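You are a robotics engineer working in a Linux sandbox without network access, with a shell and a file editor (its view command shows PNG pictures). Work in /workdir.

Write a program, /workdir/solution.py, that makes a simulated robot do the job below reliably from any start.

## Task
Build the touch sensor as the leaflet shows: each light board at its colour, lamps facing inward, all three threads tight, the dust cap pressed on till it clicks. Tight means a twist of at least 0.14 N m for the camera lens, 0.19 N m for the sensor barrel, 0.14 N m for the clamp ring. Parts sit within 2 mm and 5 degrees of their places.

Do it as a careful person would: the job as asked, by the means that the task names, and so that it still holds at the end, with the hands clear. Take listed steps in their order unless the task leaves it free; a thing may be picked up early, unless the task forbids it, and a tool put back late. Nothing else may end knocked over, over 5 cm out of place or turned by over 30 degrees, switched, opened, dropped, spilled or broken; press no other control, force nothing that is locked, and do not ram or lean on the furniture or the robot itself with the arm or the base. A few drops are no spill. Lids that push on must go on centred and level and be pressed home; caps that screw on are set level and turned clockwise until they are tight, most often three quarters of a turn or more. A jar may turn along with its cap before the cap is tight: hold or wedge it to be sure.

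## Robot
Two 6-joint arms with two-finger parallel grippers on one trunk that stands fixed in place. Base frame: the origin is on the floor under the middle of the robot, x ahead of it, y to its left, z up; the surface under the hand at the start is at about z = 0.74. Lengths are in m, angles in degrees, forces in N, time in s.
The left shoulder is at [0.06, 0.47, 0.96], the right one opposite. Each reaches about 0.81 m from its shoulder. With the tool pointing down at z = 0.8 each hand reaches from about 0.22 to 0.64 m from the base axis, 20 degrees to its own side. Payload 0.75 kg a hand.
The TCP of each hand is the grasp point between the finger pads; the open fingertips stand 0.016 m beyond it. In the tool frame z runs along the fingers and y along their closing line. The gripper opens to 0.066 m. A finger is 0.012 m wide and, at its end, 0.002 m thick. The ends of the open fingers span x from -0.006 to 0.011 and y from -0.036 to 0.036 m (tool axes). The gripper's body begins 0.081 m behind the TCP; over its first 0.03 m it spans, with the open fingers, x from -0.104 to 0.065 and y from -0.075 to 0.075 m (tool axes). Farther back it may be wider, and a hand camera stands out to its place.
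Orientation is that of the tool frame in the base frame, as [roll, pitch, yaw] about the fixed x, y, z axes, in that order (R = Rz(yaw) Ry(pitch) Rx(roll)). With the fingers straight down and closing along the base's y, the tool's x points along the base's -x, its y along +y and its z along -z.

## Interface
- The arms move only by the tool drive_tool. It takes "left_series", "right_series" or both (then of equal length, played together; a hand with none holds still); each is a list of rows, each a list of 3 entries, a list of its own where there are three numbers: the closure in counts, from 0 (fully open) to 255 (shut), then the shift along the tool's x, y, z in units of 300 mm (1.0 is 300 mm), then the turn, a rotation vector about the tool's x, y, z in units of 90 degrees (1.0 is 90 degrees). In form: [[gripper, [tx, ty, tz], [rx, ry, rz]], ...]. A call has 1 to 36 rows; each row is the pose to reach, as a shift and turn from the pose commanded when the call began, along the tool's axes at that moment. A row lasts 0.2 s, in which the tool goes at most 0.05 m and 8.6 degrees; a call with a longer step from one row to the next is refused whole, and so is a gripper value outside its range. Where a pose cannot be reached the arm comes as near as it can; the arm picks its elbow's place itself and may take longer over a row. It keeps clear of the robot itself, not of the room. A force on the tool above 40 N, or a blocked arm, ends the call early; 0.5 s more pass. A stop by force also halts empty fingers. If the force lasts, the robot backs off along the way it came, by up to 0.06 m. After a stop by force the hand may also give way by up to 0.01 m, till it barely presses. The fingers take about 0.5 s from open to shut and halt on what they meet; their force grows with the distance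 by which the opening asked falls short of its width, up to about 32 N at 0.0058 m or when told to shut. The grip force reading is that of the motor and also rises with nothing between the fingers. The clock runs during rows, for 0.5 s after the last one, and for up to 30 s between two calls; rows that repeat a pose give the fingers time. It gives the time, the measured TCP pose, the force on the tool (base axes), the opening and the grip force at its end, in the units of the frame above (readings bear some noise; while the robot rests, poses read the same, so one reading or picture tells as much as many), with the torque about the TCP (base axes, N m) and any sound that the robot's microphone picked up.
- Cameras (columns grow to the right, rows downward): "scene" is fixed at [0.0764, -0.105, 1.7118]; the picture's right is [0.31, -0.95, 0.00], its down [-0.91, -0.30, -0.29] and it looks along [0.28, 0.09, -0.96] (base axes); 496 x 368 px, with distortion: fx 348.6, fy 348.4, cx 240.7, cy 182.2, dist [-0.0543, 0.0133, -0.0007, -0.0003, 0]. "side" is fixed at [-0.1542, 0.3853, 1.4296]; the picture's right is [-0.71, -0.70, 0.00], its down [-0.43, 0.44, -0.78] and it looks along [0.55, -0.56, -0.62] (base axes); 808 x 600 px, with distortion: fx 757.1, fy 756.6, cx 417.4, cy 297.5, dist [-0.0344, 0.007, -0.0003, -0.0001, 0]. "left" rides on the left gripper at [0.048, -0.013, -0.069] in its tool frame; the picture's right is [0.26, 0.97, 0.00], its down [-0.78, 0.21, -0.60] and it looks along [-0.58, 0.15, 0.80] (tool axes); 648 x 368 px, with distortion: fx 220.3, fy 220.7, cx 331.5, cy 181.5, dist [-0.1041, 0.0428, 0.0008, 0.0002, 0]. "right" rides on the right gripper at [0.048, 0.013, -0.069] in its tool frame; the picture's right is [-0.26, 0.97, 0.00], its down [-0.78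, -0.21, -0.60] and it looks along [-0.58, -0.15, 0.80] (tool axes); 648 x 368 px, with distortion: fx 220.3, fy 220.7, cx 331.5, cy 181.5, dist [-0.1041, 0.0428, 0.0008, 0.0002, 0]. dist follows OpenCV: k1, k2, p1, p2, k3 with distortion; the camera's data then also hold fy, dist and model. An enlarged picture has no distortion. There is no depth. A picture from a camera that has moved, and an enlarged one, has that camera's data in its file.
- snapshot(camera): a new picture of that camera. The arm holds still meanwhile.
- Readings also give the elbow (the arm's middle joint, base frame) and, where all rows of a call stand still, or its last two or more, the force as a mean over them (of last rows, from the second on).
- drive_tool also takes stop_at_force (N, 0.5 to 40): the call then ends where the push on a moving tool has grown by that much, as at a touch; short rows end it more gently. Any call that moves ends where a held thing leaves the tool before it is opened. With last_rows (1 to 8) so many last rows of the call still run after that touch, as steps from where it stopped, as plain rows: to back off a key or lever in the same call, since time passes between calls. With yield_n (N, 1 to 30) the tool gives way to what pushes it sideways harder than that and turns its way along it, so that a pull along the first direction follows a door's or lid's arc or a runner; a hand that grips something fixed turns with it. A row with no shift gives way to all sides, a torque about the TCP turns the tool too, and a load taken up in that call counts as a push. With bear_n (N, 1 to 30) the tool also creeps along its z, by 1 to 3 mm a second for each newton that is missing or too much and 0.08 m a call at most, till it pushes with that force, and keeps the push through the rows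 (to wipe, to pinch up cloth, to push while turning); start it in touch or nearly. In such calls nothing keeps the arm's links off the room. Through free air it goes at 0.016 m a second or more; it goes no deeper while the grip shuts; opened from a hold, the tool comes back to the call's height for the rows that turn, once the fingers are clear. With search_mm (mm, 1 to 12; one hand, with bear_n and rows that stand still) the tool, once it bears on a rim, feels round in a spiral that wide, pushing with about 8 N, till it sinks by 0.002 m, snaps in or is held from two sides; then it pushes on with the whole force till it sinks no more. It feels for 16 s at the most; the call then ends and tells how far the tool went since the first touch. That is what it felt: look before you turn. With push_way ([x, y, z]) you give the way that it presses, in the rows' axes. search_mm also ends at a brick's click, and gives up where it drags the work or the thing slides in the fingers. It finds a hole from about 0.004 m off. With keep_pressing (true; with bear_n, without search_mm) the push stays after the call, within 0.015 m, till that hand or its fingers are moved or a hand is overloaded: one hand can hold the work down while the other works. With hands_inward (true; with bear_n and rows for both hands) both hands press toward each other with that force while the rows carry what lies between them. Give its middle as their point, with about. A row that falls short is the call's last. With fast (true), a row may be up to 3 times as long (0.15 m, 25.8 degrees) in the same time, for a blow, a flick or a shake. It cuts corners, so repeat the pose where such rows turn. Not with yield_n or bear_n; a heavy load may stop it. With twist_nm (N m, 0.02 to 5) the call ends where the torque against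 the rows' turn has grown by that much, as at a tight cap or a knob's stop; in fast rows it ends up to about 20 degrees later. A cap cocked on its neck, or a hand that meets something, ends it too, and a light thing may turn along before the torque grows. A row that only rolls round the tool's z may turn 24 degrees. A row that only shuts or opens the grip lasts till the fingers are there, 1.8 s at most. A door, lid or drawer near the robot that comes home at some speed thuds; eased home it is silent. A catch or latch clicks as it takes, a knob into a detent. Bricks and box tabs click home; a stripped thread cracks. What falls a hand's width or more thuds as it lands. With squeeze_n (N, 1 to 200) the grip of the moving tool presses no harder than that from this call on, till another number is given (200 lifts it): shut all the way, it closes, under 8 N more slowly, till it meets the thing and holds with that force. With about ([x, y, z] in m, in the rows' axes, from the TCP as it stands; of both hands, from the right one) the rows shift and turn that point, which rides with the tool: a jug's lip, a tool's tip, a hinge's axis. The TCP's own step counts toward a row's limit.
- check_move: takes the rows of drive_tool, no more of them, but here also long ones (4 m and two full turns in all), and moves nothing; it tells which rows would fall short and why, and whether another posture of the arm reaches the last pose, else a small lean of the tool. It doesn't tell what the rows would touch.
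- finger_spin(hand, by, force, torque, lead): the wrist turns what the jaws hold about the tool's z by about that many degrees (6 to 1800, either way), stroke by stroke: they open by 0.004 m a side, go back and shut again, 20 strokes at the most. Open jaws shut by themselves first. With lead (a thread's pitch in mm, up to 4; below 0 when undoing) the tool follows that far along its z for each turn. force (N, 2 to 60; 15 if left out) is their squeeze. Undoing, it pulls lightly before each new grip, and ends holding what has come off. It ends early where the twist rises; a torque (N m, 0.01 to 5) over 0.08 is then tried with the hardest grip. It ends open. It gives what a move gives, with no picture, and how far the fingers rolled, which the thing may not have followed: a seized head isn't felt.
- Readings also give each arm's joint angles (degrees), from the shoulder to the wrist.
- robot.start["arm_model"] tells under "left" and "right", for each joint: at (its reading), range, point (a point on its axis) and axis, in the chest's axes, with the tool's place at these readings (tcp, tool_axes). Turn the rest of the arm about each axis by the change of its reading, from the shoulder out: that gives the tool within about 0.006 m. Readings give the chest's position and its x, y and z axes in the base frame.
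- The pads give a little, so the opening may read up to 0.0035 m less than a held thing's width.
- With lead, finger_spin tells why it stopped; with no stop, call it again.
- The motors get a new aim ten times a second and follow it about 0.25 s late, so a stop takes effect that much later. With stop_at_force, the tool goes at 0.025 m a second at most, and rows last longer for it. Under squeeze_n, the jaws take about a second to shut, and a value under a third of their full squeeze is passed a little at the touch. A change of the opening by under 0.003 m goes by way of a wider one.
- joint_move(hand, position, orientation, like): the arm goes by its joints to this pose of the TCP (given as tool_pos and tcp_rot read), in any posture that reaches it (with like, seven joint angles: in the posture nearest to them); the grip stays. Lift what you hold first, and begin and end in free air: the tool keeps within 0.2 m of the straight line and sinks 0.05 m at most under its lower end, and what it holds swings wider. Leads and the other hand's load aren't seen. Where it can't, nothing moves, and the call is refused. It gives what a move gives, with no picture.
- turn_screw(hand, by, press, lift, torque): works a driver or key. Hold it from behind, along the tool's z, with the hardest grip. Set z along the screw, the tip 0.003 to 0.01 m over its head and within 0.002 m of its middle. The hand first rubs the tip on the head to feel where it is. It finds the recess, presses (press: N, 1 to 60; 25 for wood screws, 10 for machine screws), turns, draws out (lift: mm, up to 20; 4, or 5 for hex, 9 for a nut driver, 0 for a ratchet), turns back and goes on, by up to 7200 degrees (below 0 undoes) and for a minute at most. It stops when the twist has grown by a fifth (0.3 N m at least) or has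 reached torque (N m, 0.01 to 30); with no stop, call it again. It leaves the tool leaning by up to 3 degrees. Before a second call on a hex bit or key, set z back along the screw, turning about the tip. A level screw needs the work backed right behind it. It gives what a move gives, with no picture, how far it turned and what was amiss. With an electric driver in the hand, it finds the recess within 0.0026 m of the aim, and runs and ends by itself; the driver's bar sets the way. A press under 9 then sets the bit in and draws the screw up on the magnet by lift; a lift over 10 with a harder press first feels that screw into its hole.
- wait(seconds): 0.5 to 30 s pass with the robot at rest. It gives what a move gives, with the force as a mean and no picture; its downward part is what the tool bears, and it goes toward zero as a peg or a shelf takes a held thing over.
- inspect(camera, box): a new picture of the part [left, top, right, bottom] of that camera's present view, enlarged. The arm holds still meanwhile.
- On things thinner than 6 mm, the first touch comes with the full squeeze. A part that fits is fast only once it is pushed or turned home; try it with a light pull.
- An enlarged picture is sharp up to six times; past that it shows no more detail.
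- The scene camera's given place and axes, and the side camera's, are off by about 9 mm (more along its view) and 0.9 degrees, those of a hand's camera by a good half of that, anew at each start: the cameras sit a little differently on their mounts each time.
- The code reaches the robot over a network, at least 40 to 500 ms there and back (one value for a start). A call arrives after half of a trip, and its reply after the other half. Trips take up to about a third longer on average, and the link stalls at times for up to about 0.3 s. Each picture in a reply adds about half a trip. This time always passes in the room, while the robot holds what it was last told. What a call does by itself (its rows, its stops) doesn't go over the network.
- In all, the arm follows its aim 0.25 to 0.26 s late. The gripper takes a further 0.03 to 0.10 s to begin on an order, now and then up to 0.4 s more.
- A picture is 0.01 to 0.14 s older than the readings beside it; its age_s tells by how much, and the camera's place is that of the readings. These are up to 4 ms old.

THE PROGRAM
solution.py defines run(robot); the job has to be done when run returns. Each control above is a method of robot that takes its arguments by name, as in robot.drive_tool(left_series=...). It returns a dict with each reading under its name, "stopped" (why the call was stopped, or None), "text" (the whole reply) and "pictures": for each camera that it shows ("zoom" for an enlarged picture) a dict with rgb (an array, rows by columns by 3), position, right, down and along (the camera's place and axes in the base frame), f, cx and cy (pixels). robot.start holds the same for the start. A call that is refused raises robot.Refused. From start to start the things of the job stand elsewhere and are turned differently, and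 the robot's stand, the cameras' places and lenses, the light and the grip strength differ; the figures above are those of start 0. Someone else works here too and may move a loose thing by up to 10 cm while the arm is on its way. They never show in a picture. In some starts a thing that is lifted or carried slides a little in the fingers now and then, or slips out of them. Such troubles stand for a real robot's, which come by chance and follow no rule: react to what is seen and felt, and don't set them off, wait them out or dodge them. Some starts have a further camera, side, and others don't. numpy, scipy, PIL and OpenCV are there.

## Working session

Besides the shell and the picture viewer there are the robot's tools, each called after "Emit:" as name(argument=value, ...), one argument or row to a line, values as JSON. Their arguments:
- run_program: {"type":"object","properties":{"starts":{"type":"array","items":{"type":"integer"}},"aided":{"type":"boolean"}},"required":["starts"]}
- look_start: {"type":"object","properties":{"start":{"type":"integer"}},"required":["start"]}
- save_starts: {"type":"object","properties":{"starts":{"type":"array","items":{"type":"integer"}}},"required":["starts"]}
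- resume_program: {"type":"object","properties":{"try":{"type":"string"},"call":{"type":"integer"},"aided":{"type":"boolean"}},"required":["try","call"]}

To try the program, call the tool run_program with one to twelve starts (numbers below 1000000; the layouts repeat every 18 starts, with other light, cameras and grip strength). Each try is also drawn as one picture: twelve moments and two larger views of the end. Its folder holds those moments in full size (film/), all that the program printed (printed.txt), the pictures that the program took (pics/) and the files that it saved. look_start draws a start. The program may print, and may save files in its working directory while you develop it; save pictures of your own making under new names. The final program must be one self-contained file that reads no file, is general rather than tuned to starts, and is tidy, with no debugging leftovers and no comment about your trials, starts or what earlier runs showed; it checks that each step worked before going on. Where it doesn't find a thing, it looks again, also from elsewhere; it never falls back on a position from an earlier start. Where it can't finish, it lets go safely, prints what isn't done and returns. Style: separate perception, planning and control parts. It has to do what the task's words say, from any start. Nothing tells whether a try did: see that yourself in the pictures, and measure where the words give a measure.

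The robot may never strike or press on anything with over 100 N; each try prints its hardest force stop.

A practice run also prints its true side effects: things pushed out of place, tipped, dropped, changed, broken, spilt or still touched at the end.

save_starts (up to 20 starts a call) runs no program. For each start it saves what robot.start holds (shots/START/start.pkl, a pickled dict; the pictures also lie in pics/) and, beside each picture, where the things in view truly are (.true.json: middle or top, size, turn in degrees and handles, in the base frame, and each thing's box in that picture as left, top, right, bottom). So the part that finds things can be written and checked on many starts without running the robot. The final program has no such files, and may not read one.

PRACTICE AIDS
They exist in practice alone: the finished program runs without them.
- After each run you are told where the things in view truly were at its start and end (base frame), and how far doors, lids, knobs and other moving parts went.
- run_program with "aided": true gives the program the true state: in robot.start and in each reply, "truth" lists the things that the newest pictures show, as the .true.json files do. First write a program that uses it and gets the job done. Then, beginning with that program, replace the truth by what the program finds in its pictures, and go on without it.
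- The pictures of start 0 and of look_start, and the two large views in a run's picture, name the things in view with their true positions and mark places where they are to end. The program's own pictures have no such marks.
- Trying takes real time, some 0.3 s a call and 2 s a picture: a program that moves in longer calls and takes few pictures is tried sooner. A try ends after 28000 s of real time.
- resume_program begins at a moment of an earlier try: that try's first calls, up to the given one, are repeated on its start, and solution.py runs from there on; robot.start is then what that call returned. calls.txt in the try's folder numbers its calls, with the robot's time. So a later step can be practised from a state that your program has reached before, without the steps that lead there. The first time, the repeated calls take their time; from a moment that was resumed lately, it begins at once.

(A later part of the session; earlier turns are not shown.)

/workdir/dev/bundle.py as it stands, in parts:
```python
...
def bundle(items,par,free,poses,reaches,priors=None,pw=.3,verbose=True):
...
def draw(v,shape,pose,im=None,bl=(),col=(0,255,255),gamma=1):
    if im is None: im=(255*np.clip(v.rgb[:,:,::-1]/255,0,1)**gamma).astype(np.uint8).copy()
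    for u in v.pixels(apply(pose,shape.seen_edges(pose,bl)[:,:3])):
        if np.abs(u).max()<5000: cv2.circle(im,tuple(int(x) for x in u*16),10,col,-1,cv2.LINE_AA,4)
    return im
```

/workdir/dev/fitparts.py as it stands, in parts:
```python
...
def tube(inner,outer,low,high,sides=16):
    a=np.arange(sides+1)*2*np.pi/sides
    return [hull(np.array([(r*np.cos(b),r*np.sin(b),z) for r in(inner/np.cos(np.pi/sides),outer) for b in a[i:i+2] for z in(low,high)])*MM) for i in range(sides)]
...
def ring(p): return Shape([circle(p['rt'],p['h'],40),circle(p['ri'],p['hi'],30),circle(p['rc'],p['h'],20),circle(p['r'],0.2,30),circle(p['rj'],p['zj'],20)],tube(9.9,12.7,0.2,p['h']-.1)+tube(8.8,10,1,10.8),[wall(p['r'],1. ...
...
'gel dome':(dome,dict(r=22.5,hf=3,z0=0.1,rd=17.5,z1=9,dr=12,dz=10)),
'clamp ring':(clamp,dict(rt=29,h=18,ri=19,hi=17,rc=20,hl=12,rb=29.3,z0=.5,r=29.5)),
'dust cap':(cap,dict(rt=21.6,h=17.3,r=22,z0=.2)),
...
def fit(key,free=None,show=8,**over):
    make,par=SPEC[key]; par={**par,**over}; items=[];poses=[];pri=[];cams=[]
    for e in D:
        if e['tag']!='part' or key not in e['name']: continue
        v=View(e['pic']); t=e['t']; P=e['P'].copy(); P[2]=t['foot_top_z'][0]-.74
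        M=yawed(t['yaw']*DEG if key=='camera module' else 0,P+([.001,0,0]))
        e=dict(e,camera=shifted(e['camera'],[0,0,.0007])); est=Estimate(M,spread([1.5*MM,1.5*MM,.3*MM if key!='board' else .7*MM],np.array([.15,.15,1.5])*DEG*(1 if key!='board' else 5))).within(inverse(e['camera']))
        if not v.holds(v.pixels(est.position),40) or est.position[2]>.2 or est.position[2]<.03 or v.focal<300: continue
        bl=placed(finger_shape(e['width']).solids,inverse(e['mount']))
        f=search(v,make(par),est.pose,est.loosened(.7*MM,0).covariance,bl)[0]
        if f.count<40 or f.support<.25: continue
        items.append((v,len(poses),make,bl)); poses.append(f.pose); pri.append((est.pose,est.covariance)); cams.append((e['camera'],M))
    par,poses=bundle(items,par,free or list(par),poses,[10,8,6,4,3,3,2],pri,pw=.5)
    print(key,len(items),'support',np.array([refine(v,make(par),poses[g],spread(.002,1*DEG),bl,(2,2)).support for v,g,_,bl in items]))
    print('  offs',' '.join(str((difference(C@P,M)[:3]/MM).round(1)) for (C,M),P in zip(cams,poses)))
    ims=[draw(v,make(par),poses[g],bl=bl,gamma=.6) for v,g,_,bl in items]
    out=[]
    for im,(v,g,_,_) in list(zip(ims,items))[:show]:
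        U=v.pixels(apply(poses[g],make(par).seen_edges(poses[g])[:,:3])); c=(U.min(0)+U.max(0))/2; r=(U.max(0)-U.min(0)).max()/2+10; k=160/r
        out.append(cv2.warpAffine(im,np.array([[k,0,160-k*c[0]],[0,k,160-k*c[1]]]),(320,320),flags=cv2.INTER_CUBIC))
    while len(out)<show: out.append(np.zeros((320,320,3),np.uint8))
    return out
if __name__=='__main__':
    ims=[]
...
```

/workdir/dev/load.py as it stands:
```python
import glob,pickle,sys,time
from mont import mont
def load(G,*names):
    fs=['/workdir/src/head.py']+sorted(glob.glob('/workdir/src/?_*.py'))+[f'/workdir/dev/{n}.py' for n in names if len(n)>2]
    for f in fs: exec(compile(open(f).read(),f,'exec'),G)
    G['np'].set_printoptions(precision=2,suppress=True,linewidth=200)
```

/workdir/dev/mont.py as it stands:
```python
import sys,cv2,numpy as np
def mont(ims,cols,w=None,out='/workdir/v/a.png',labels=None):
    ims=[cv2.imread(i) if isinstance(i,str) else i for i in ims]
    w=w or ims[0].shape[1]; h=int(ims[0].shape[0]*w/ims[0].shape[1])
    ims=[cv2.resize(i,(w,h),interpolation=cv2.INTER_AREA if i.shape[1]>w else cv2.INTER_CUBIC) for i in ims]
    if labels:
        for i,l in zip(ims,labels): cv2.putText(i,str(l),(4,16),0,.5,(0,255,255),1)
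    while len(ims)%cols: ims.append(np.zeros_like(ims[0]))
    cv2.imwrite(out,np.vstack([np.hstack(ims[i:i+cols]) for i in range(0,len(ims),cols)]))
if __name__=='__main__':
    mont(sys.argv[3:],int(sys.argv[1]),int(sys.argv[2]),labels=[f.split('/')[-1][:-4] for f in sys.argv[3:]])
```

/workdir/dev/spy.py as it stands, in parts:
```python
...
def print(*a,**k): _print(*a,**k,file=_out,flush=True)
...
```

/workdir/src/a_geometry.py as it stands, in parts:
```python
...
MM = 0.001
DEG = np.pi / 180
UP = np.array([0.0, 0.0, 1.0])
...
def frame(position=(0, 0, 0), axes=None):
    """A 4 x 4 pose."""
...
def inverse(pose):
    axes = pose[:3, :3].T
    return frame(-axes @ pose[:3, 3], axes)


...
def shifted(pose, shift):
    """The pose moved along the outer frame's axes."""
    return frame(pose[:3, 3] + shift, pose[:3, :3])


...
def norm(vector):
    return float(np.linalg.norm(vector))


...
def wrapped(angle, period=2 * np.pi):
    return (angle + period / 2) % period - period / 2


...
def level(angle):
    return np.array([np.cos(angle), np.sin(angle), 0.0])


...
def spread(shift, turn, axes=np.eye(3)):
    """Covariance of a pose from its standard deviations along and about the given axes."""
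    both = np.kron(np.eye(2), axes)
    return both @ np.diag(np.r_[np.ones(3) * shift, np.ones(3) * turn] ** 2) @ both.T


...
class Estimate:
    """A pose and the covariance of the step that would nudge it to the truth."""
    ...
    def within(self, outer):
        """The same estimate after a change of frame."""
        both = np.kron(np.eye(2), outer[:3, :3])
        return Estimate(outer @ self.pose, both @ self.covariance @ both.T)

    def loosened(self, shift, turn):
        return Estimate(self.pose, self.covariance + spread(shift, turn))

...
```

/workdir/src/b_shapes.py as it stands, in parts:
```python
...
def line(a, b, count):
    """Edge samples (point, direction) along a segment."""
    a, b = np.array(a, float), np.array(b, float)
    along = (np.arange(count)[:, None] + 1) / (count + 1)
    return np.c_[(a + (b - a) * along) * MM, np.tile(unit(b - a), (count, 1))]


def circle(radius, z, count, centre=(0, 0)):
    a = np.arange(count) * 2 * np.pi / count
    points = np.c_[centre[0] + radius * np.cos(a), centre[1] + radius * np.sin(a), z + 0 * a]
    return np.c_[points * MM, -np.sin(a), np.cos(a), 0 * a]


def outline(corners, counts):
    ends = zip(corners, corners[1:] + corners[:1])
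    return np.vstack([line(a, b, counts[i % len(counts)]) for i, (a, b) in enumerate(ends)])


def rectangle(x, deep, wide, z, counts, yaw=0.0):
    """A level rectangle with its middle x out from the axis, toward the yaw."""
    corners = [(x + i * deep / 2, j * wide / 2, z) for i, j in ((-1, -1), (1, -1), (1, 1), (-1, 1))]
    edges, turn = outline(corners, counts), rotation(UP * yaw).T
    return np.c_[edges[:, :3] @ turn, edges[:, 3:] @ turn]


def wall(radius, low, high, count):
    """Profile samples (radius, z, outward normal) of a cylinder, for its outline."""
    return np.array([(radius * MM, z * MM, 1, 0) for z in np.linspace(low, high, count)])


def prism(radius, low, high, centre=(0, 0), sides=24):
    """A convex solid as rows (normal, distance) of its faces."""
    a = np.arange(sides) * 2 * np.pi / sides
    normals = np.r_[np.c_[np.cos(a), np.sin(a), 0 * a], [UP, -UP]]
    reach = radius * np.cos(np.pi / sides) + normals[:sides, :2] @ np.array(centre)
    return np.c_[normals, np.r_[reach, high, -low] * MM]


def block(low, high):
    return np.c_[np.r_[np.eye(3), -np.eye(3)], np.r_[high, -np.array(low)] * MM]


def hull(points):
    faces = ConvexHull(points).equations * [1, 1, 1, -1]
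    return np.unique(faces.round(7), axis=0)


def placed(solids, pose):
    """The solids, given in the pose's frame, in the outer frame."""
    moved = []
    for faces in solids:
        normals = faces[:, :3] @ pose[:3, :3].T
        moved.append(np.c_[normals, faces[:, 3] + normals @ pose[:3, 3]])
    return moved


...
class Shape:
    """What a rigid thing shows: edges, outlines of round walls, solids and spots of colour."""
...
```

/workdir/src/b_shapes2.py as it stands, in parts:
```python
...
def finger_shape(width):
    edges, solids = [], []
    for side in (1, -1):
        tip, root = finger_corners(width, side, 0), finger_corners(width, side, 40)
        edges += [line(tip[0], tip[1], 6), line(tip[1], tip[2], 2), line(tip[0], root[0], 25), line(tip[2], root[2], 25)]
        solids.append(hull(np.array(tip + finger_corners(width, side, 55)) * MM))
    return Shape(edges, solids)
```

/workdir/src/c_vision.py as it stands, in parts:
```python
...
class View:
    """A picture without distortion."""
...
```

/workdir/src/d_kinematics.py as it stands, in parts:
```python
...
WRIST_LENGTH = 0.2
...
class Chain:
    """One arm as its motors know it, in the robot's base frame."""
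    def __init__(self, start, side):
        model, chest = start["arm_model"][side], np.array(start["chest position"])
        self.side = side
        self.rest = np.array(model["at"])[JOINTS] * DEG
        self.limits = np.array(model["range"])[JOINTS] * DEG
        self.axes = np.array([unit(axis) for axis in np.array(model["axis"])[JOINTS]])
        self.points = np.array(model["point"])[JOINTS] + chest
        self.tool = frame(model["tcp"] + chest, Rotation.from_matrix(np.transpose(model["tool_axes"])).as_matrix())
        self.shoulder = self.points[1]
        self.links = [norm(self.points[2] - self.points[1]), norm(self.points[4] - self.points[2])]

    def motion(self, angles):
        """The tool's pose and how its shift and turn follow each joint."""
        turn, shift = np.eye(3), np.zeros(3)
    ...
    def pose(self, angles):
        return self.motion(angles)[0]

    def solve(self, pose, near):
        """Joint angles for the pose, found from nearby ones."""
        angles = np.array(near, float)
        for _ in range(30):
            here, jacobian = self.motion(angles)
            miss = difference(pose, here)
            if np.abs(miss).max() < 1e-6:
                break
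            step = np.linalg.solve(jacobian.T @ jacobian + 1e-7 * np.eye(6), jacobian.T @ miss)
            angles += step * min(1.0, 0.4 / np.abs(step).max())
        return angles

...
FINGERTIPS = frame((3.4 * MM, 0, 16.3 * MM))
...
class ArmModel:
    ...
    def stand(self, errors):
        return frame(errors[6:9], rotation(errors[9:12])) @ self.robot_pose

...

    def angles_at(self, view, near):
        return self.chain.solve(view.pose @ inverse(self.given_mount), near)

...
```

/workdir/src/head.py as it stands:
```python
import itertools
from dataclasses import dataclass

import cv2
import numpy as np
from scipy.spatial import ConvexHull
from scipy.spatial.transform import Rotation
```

View /workdir/v/a.png

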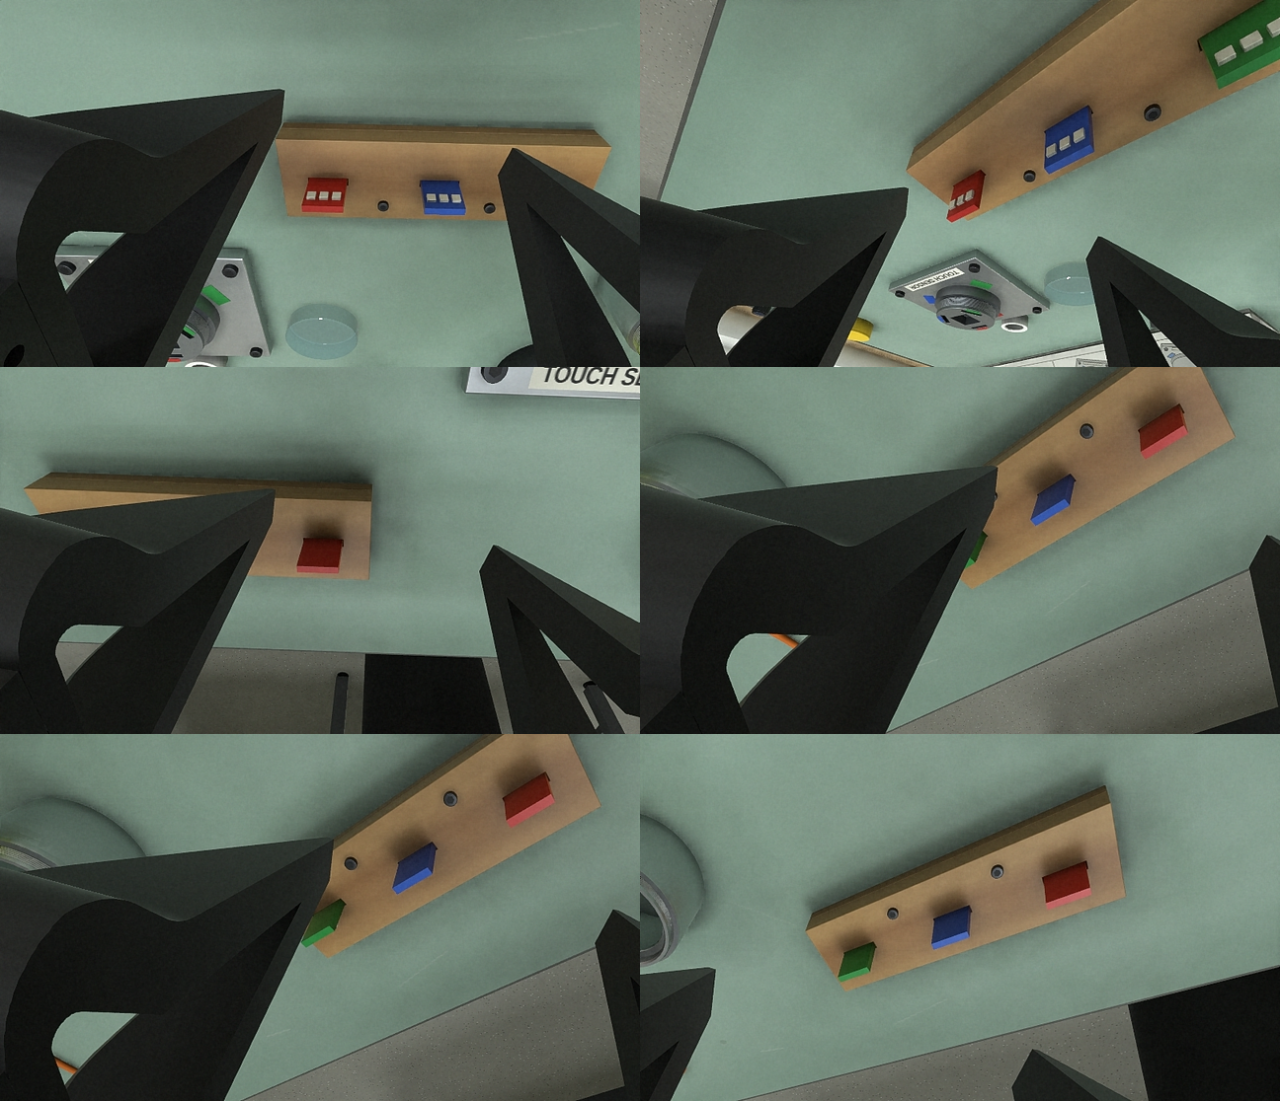

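```bash
cd /workdir; cat > /tmp/f3.py <<'E'
import sys; sys.argv=['x']; exec(open('/workdir/dev/fitparts.py').read().split("if __name__")[0].replace("loosened(.7*MM,0)","loosened(1.3*MM,0)"))
fit('clamp ring',['rt','h','ri','hi','rc'],4,z0=.1,h=17.5,hi=16.5,hl=14,ri=18.6,rc=19.7,r=29.6,rb=29.5)
def rack(p):
    a,b,c,h=p['a'],p['b'],p['c'],p['h']
    E=[rectangle((a+b)/2,b-a,2*c,h,(8,24)),rectangle((a+b)/2,b-a,2*c,0.1,(8,24))]+[circle(p['rs'],p['hs'],8,(p['xs'],s*p['ys'])) for s in(1,-1)]
    return Shape(E,[block((a+.1,-c+.1,0),(b-.1,c-.1,h-.1))]+[block((-1.5,y-8,0),(1.5,y+8,35)) for y in(-48,0,48)])
par=dict(a=-20,b=20,c=68,h=17,rs=2.7,hs=19,xs=11,ys=24)
items=[];poses=[];pri=[]
for e in D:
    if e['tag']!='rack': continue
    v=View(e['pic']); P=e['P'].copy(); P[2]=0; P[0]+=.002
    est=Estimate(frame(P),spread([.7*MM,.7*MM,.3*MM],np.array([.15,.15,.3])*DEG)).within(inverse(shifted(e['camera'],[0,0,.0007])))
    bl=placed(finger_shape(e['width']).solids,inverse(e['mount']))
    items.append((v,len(poses),rack,bl)); poses.append(est.pose); pri.append((est.pose,est.covariance))
par,poses=bundle(items,par,list(par),poses,[16,14,12,10,8,6,4,3,3,2],pri,pw=.5)
mont([draw(v,rack(par),poses[g],bl=bl) for v,g,_,bl in items][:6],2,640)
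E
python3 /tmp/f3.py; grep -l . runs/00[2-4]*/pics/*zoom.png | head -30
```

```text
median res 0.201 n 316 {'rt': 28.92, 'h': 17.18, 'ri': 18.53, 'hi': 15.95, 'rc': 19.79}
clamp ring 2 support [0.76 0.79]
  offs [ 1.6 -0.6 -0.1] [1.8 1.2 0.1]
median res 0.115 n 995 {'a': -19.59, 'b': 20.1, 'c': 67.62, 'h': 15.65, 'rs': 2.69, 'hs': 16.7, 'xs': 12.16, 'ys': 23.94}
runs/002_start0/pics/004_zoom.png
runs/002_start0/pics/005_zoom.png
runs/002_start0/pics/006_zoom.png
runs/002_start0/pics/008_zoom.png
runs/002_start0/pics/009_zoom.png
runs/002_start0/pics/010_zoom.png
runs/003_start0/pics/004_zoom.png
runs/003_start0/pics/005_zoom.png
runs/003_start0/pics/006_zoom.png
runs/003_start0/pics/007_zoom.png
runs/003_start0/pics/009_zoom.png
runs/003_start0/pics/010_zoom.png
runs/003_start0/pics/011_zoom.png
runs/003_start0/pics/012_zoom.png
runs/003_start0/pics/013_zoom.png
runs/004_start0/pics/003_zoom.png
runs/004_start0/pics/006_zoom.png
runs/004_start0/pics/009_zoom.png
runs/004_start0/pics/014_zoom.png
runs/004_start0/pics/017_zoom.png
runs/004_start0/pics/021_zoom.png
runs/004_start0/pics/024_zoom.png
runs/004_start0/pics/028_zoom.png
runs/004_start0/pics/031_zoom.png
runs/004_start0/pics/032_zoom.png
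```

View /workdir/v/a.png

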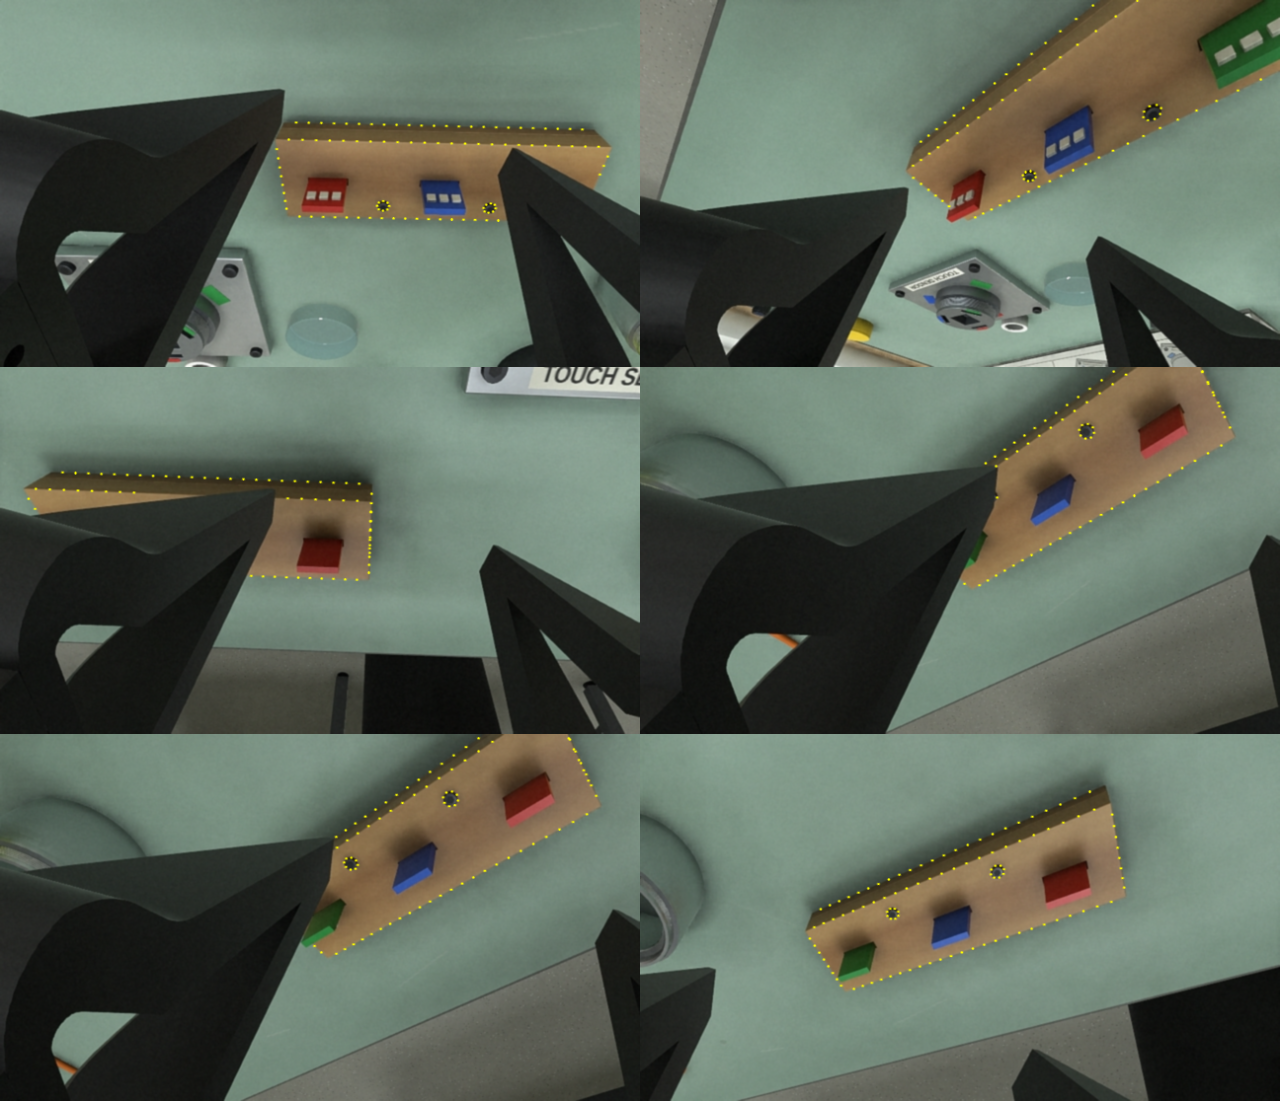

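```bash
cd /workdir; python3 dev/mont.py 4 320 runs/003_start0/pics/*zoom.png runs/002_start0/pics/*zoom.png
```

```text
(no output)
```

View /workdir/v/a.png

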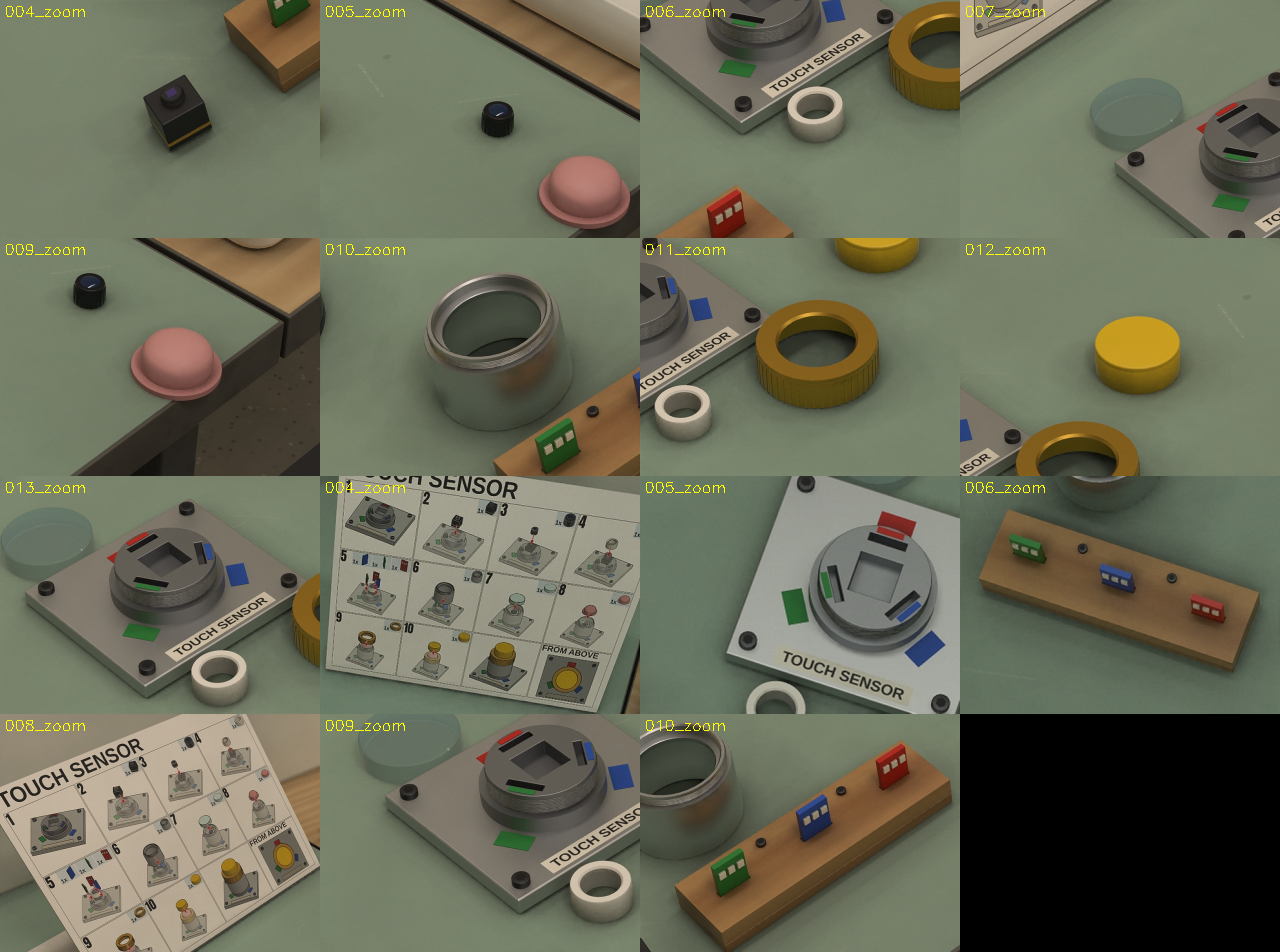

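```bash
cd /workdir; python3 - <<'E'
s=open('src/b_shapes.py').read()
s=s.replace('''def prism(radius''','''def rounding(radius, low, inward, rise, count):
    """Profile samples of a quarter ellipse that leads in from a wall's top."""
    a = np.linspace(5, 85, count) * DEG
    normals = np.c_[np.cos(a) / inward, np.sin(a) / rise]
    normals /= np.linalg.norm(normals, axis=1, keepdims=True)
    return np.c_[(radius - inward * (1 - np.cos(a))) * MM, (low + rise * np.sin(a)) * MM, normals]


def uprights(deep, wide, low, high, count):
    corners = itertools.product((-deep / 2, deep / 2), (-wide / 2, wide / 2))
    return np.vstack([line((x, y, low), (x, y, high), count) for x, y in corners])


def prism(radius''')
s=s.replace('''def placed(solids''','''def tube(inner, outer, low, high, sides=12):
    """Convex solids that together fill a ring."""
    a = np.arange(sides + 1) * 2 * np.pi / sides
    radii = inner / np.cos(np.pi / sides), outer
    return [hull([(level(b) * r + UP * z) * MM for r in radii for b in a[i:i + 2] for z in (low, high)])
            for i in range(sides)]


def placed(solids''')
open('src/b_shapes.py','w').write(s)
E
cat > src/b_shapes2.py <<'E'


SLOT_RADIUS = 17.5
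SLOT_YAWS = {"red": 0.0, "green": 120 * DEG, "blue": -120 * DEG}
BOSS_TOP = 24.9


def base_shape():
    edges = [rectangle(0, 95.5, 102.8, 6.7, (16, 16)), rectangle(-41, 9, 62, 7.2, (3, 12)),
             circle(28.1, 15.1, 30), circle(24.35, BOSS_TOP, 48), rectangle(0, 19.2, 19.2, BOSS_TOP, (7, 7))]
    solids = [prism(24.35, 0, BOSS_TOP), prism(28.1, 0, 15.1)]
    for yaw in SLOT_YAWS.values():
        edges += [rectangle(34.55, 9.15, 16.2, 7.2, (6, 9), yaw),
                  rectangle(SLOT_RADIUS, 3.9, 17.1, BOSS_TOP, (2, 7), yaw),
                  rectangle(21.3, 3.75, 12.2, BOSS_TOP + 0.15, (2, 5), yaw)]
    for screw in itertools.product((-40, 40), (-44, 44)):
        edges.append(circle(3.87, 10.1, 10, screw))
        solids.append(prism(3.87, 0, 10.1, screw, 8))
    return Shape(edges, solids)


def rack_shape():
    edges = [rectangle(0, 39.7, 135.2, z, (8, 24)) for z in (0, 15.65)]
    edges += [circle(2.7, 16.7, 8, (11.9, y)) for y in (-24, 24)]
    return Shape(edges, [block((-19.8, -67.5, 0), (19.8, 67.5, 15.6))])


def module_shape():
    edges = [rectangle(0, 17.8, 17.8, 17.7, (8, 8)), uprights(17.75, 17.75, 6, 17.7, 6),
             circle(3.77, 22.05, 12), rectangle(0, 3.72, 3.72, 22.1, (3, 3))]
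    edges += [rectangle(0, 17.8, 17.8, z, (6, 6)) for z in (0.2, 3.8, 5.6)]
    return Shape(edges, [block((-8.8, -8.8, 0), (8.8, 8.8, 17.6)), prism(3.7, 0, 21.9)])


def board_shape():
    edges = [rectangle(0, 3.06, 16, z, (3, 10)) for z in (0, 28.8)] + [uprights(3.06, 16, 0, 28.8, 14)]
    solids = [block((-1.45, -7.9, 0), (1.45, 7.9, 28.7))]
    for y in (-5, 0, 5):
        a, b = y - 1.72, y + 1.72
        edges += [outline([(-2.73, a, 20.85), (-2.73, b, 20.85), (-2.73, b, 24.65), (-2.73, a, 24.65)], (2,)),
                  line((-1.53, a, 24.65), (-1.53, b, 24.65), 2)]
        solids.append(block((-2.63, a + 0.1, 20.95), (0, b - 0.1, 24.55)))
    return Shape(edges, solids)


BASE, RACK, MODULE, BOARD = base_shape(), rack_shape(), module_shape(), board_shape()
LENS = Shape([circle(7.34, 11.86, 36), circle(5.0, 12.05, 24), circle(8.05, 0.1, 24)],
             [prism(7.7, 0.3, 10.5), prism(7.1, 0.3, 11.7)], [wall(8.2, 2, 10, 7)])
DIFFUSER = Shape([circle(12.68, 11.62, 40), circle(8.72, 10.8, 30), circle(9.53, 11.62, 20),
                  circle(12.97, 0.2, 30), circle(8.75, 0.37, 20)],
                 tube(9.6, 12.7, 0.2, 11.5) + tube(8.8, 10, 1, 10.7), [wall(12.97, 1.5, 10.5, 6)])
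BARREL = Shape([circle(25.64, 41.6, 48), circle(23.4, 40.8, 40), circle(20.43, 35.2, 36),
                circle(28.14, 35.7, 36), circle(28.42, 0.1, 40)],
               tube(25, 28.2, 0.5, 35.4) + tube(23.6, 25.5, 30, 40.7), [wall(28.42, 3, 30, 12)])
WINDOW = Shape([circle(23, 11, 48), circle(23, 0.1, 48)], [], [wall(23, 2, 10, 4)])
DOME = Shape([circle(22.35, 3.08, 48), circle(22.35, 0.1, 36), circle(17.9, 3.08, 24)],
             [prism(22.2, 0.3, 3), prism(17.7, 0, 9.7), prism(14.9, 0, 15)],
             [wall(17.9, 4, 9.7, 3), rounding(17.9, 9.7, 12.72, 8.83, 22)])
CLAMP = Shape([circle(28.92, 17.2, 56), circle(18.53, 15.95, 36), circle(19.8, 17.2, 20), circle(29.5, 0.1, 40)],
              tube(26.5, 28.9, 0.3, 17.1) + tube(19.3, 27, 14, 15.9), [wall(29.6, 2, 15, 7)])
CAP = Shape([circle(21.45, 17.6, 56), circle(21.9, 0.1, 40)], [prism(21.4, 0.3, 17.5)], [wall(21.9, 2, 15, 7)])


def finger_corners(width, side, back):
    """The corners of a finger's cross-section, that far behind its tip, in the hand's frame."""
    inner = width / MM / 2 - 0.07 + 0.101 * back
    outer = inner + 1.79 + 0.344 * back
    wide, narrow = 4.95 + 0.365 * back, 4.95 + 0.192 * back
    return [(x, side * y, -back) for x, y in ((-wide, inner), (wide, inner), (narrow, outer), (-narrow, outer))]


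def finger_shape(width):
    edges, solids = [], []
    for side in (1, -1):
        tip, root = finger_corners(width, side, 0), finger_corners(width, side, 40)
        edges += [line(tip[0], tip[1], 6), line(tip[1], tip[2], 2), line(tip[0], root[0], 25), line(tip[2], root[2], 25)]
        solids.append(hull(np.array(tip + finger_corners(width, side, 55)) * MM))
    return Shape(edges, solids)
E
python3 - <<'E'
s=open('/workdir/src/d_kinematics.py').read()
s=s.replace('''        self.links = [norm(self.points[2] - self.points[1]), norm(self.points[4] - self.points[2])]
''','''        self.links = [norm(self.points[2] - self.points[1]), norm(self.points[4] - self.points[2])]
        probes = self.bends(np.array([self.pose(self.rest + step) for step in np.r_[np.zeros((1, 6)), np.eye(6) * DEG]]))
        self.rest_bends, self.senses = probes[0], np.sign(wrapped(np.diag(probes[1:] - probes[0])))
''')
s=s.replace('''    def solve(self, pose, near):
        """Joint angles for the pose, found from nearby ones."""''','''    def bends(self, tools):
        """Waist, shoulder, elbow and wrist angles for many poses, from the arm's triangle."""
        wrist = tools[:, :3, 3] - WRIST_LENGTH * tools[:, :3, 2] - self.shoulder
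        upper, fore = self.links
        reach = np.linalg.norm(wrist, axis=1)
        waist = np.arctan2(wrist[:, 1], wrist[:, 0])
        raised = np.arccos(np.clip((upper ** 2 + reach ** 2 - fore ** 2) / (2 * upper * reach), -1, 1))
        dip = -np.arcsin(wrist[:, 2] / reach) - raised
        elbow = np.arccos(np.clip((reach ** 2 - upper ** 2 - fore ** 2) / (2 * upper * fore), -1, 1))
        forearm = Rotation.from_euler("ZY", np.c_[waist, dip + elbow]).as_matrix()
        local = forearm.transpose(0, 2, 1) @ tools[:, :3, :3]
        return np.c_[waist, dip, elbow, np.arctan2(local[:, 1, 2], -local[:, 2, 2]),
                     np.arccos(np.clip(local[:, 0, 2], -1, 1)), np.arctan2(local[:, 0, 1], -local[:, 0, 0])]

    def postures(self, tools):
        """Joint angles for many poses; the elbow is straight for those out of reach."""
        return wrapped(self.rest + self.senses * (self.bends(tools) - self.rest_bends))

    def solve(self, pose, near):
        """Joint angles for the pose, found from nearby ones."""''')
s=s.replace('''    def angles_at(''','''    def postures(self, poses):
        tools = inverse(self.stand(self.errors)) @ poses @ inverse(FINGERTIPS)
        return self.chain.postures(tools) - self.errors[:6]

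    def angles_at(''')
open('/workdir/src/d_kinematics.py','w').write(s)
E
cat > /tmp/t.py <<'E'
import sys; sys.path.insert(0,'/workdir/dev')
from load import *; load(globals())
s=pickle.load(open('shots/3/start.pkl','rb')); rng=np.random.default_rng(0)
for side in('left','right'):
    K=Chain(s,side); Q=rng.uniform([-80,-20,10,-120,10,-170],[80,60,120,120,120,170],(200,6))*DEG
    P=np.array([K.pose(q) for q in Q]); print(K.senses,np.abs(K.postures(P)-Q).max(0)/DEG, K.rest/DEG,K.rest_bends/DEG)
E
python3 /tmp/t.py
```

```text
[-1.  1.  1. -1.  1. -1.] [180.48   6.92   3.22 181.3    2.23   5.48] [41.45 11.21 85.21  0.02 84.17 41.36] [-41.46 -67.58  73.96   0.01  84.17 -41.41]
[1. 1. 1. 1. 1. 1.] [180.2   14.01   3.73 183.66   4.14   7.75] [60.1  13.9  67.97  0.06 98.85 59.99] [ 60.11 -64.87  56.7    0.02  98.88  60.05]
```

```bash
cd /workdir; cat > /tmp/t.py <<'E'
import sys; sys.path.insert(0,'/workdir/dev')
from load import *; load(globals()); np.set_printoptions(precision=4)
s=pickle.load(open('shots/3/start.pkl','rb')); rng=np.random.default_rng(0)
for side in('left','right'):
    K=Chain(s,side); Q=rng.uniform([-80,0,20,-120,10,-170],[80,60,90,120,120,170],(200,6))*DEG
    P=np.array([K.pose(q) for q in Q]); print(np.abs(K.postures(P)-Q).max(0)/DEG); print(K.points,K.axes,K.tool[:3,3]-.2*K.tool[:3,2],K.links)
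E
python3 /tmp/t.py
```

```text
[0.0757 0.3133 0.5974 0.9766 0.2439 0.9621]
[[0.0603 0.47   0.912 ]
 [0.0603 0.47   0.96  ]
 [0.1478 0.3927 1.2427]
 [0.2968 0.2611 1.2203]
 [0.3712 0.1954 1.2091]
 [0.3704 0.196  1.1044]] [[ 0.      0.     -1.    ]
 [ 0.662   0.7495  0.    ]
 [ 0.662   0.7495  0.    ]
 [-0.7448  0.6579  0.1118]
 [ 0.662   0.7495 -0.0004]
 [ 0.0079 -0.0065  0.9999]] [0.3711 0.1954 1.2094] [0.30586080167291785, 0.2999396772686135]
[0.1099 0.3277 0.7177 1.5436 0.2777 1.6228]
[[ 0.0603 -0.47    0.9119]
 [ 0.0603 -0.47    0.96  ]
 [ 0.1251 -0.3574  1.2369]
 [ 0.2238 -0.1858  1.2652]
 [ 0.2731 -0.0999  1.2793]
 [ 0.2724 -0.101   1.1746]] [[ 0.      0.      1.    ]
 [-0.8669  0.4985  0.    ]
 [-0.8669  0.4985  0.    ]
 [ 0.4935  0.8582  0.1414]
 [-0.867   0.4984  0.0011]
 [-0.0072 -0.0104 -0.9999]] [ 0.273  -0.0999  1.2796] [0.3058617498151738, 0.3000133497029757]
```

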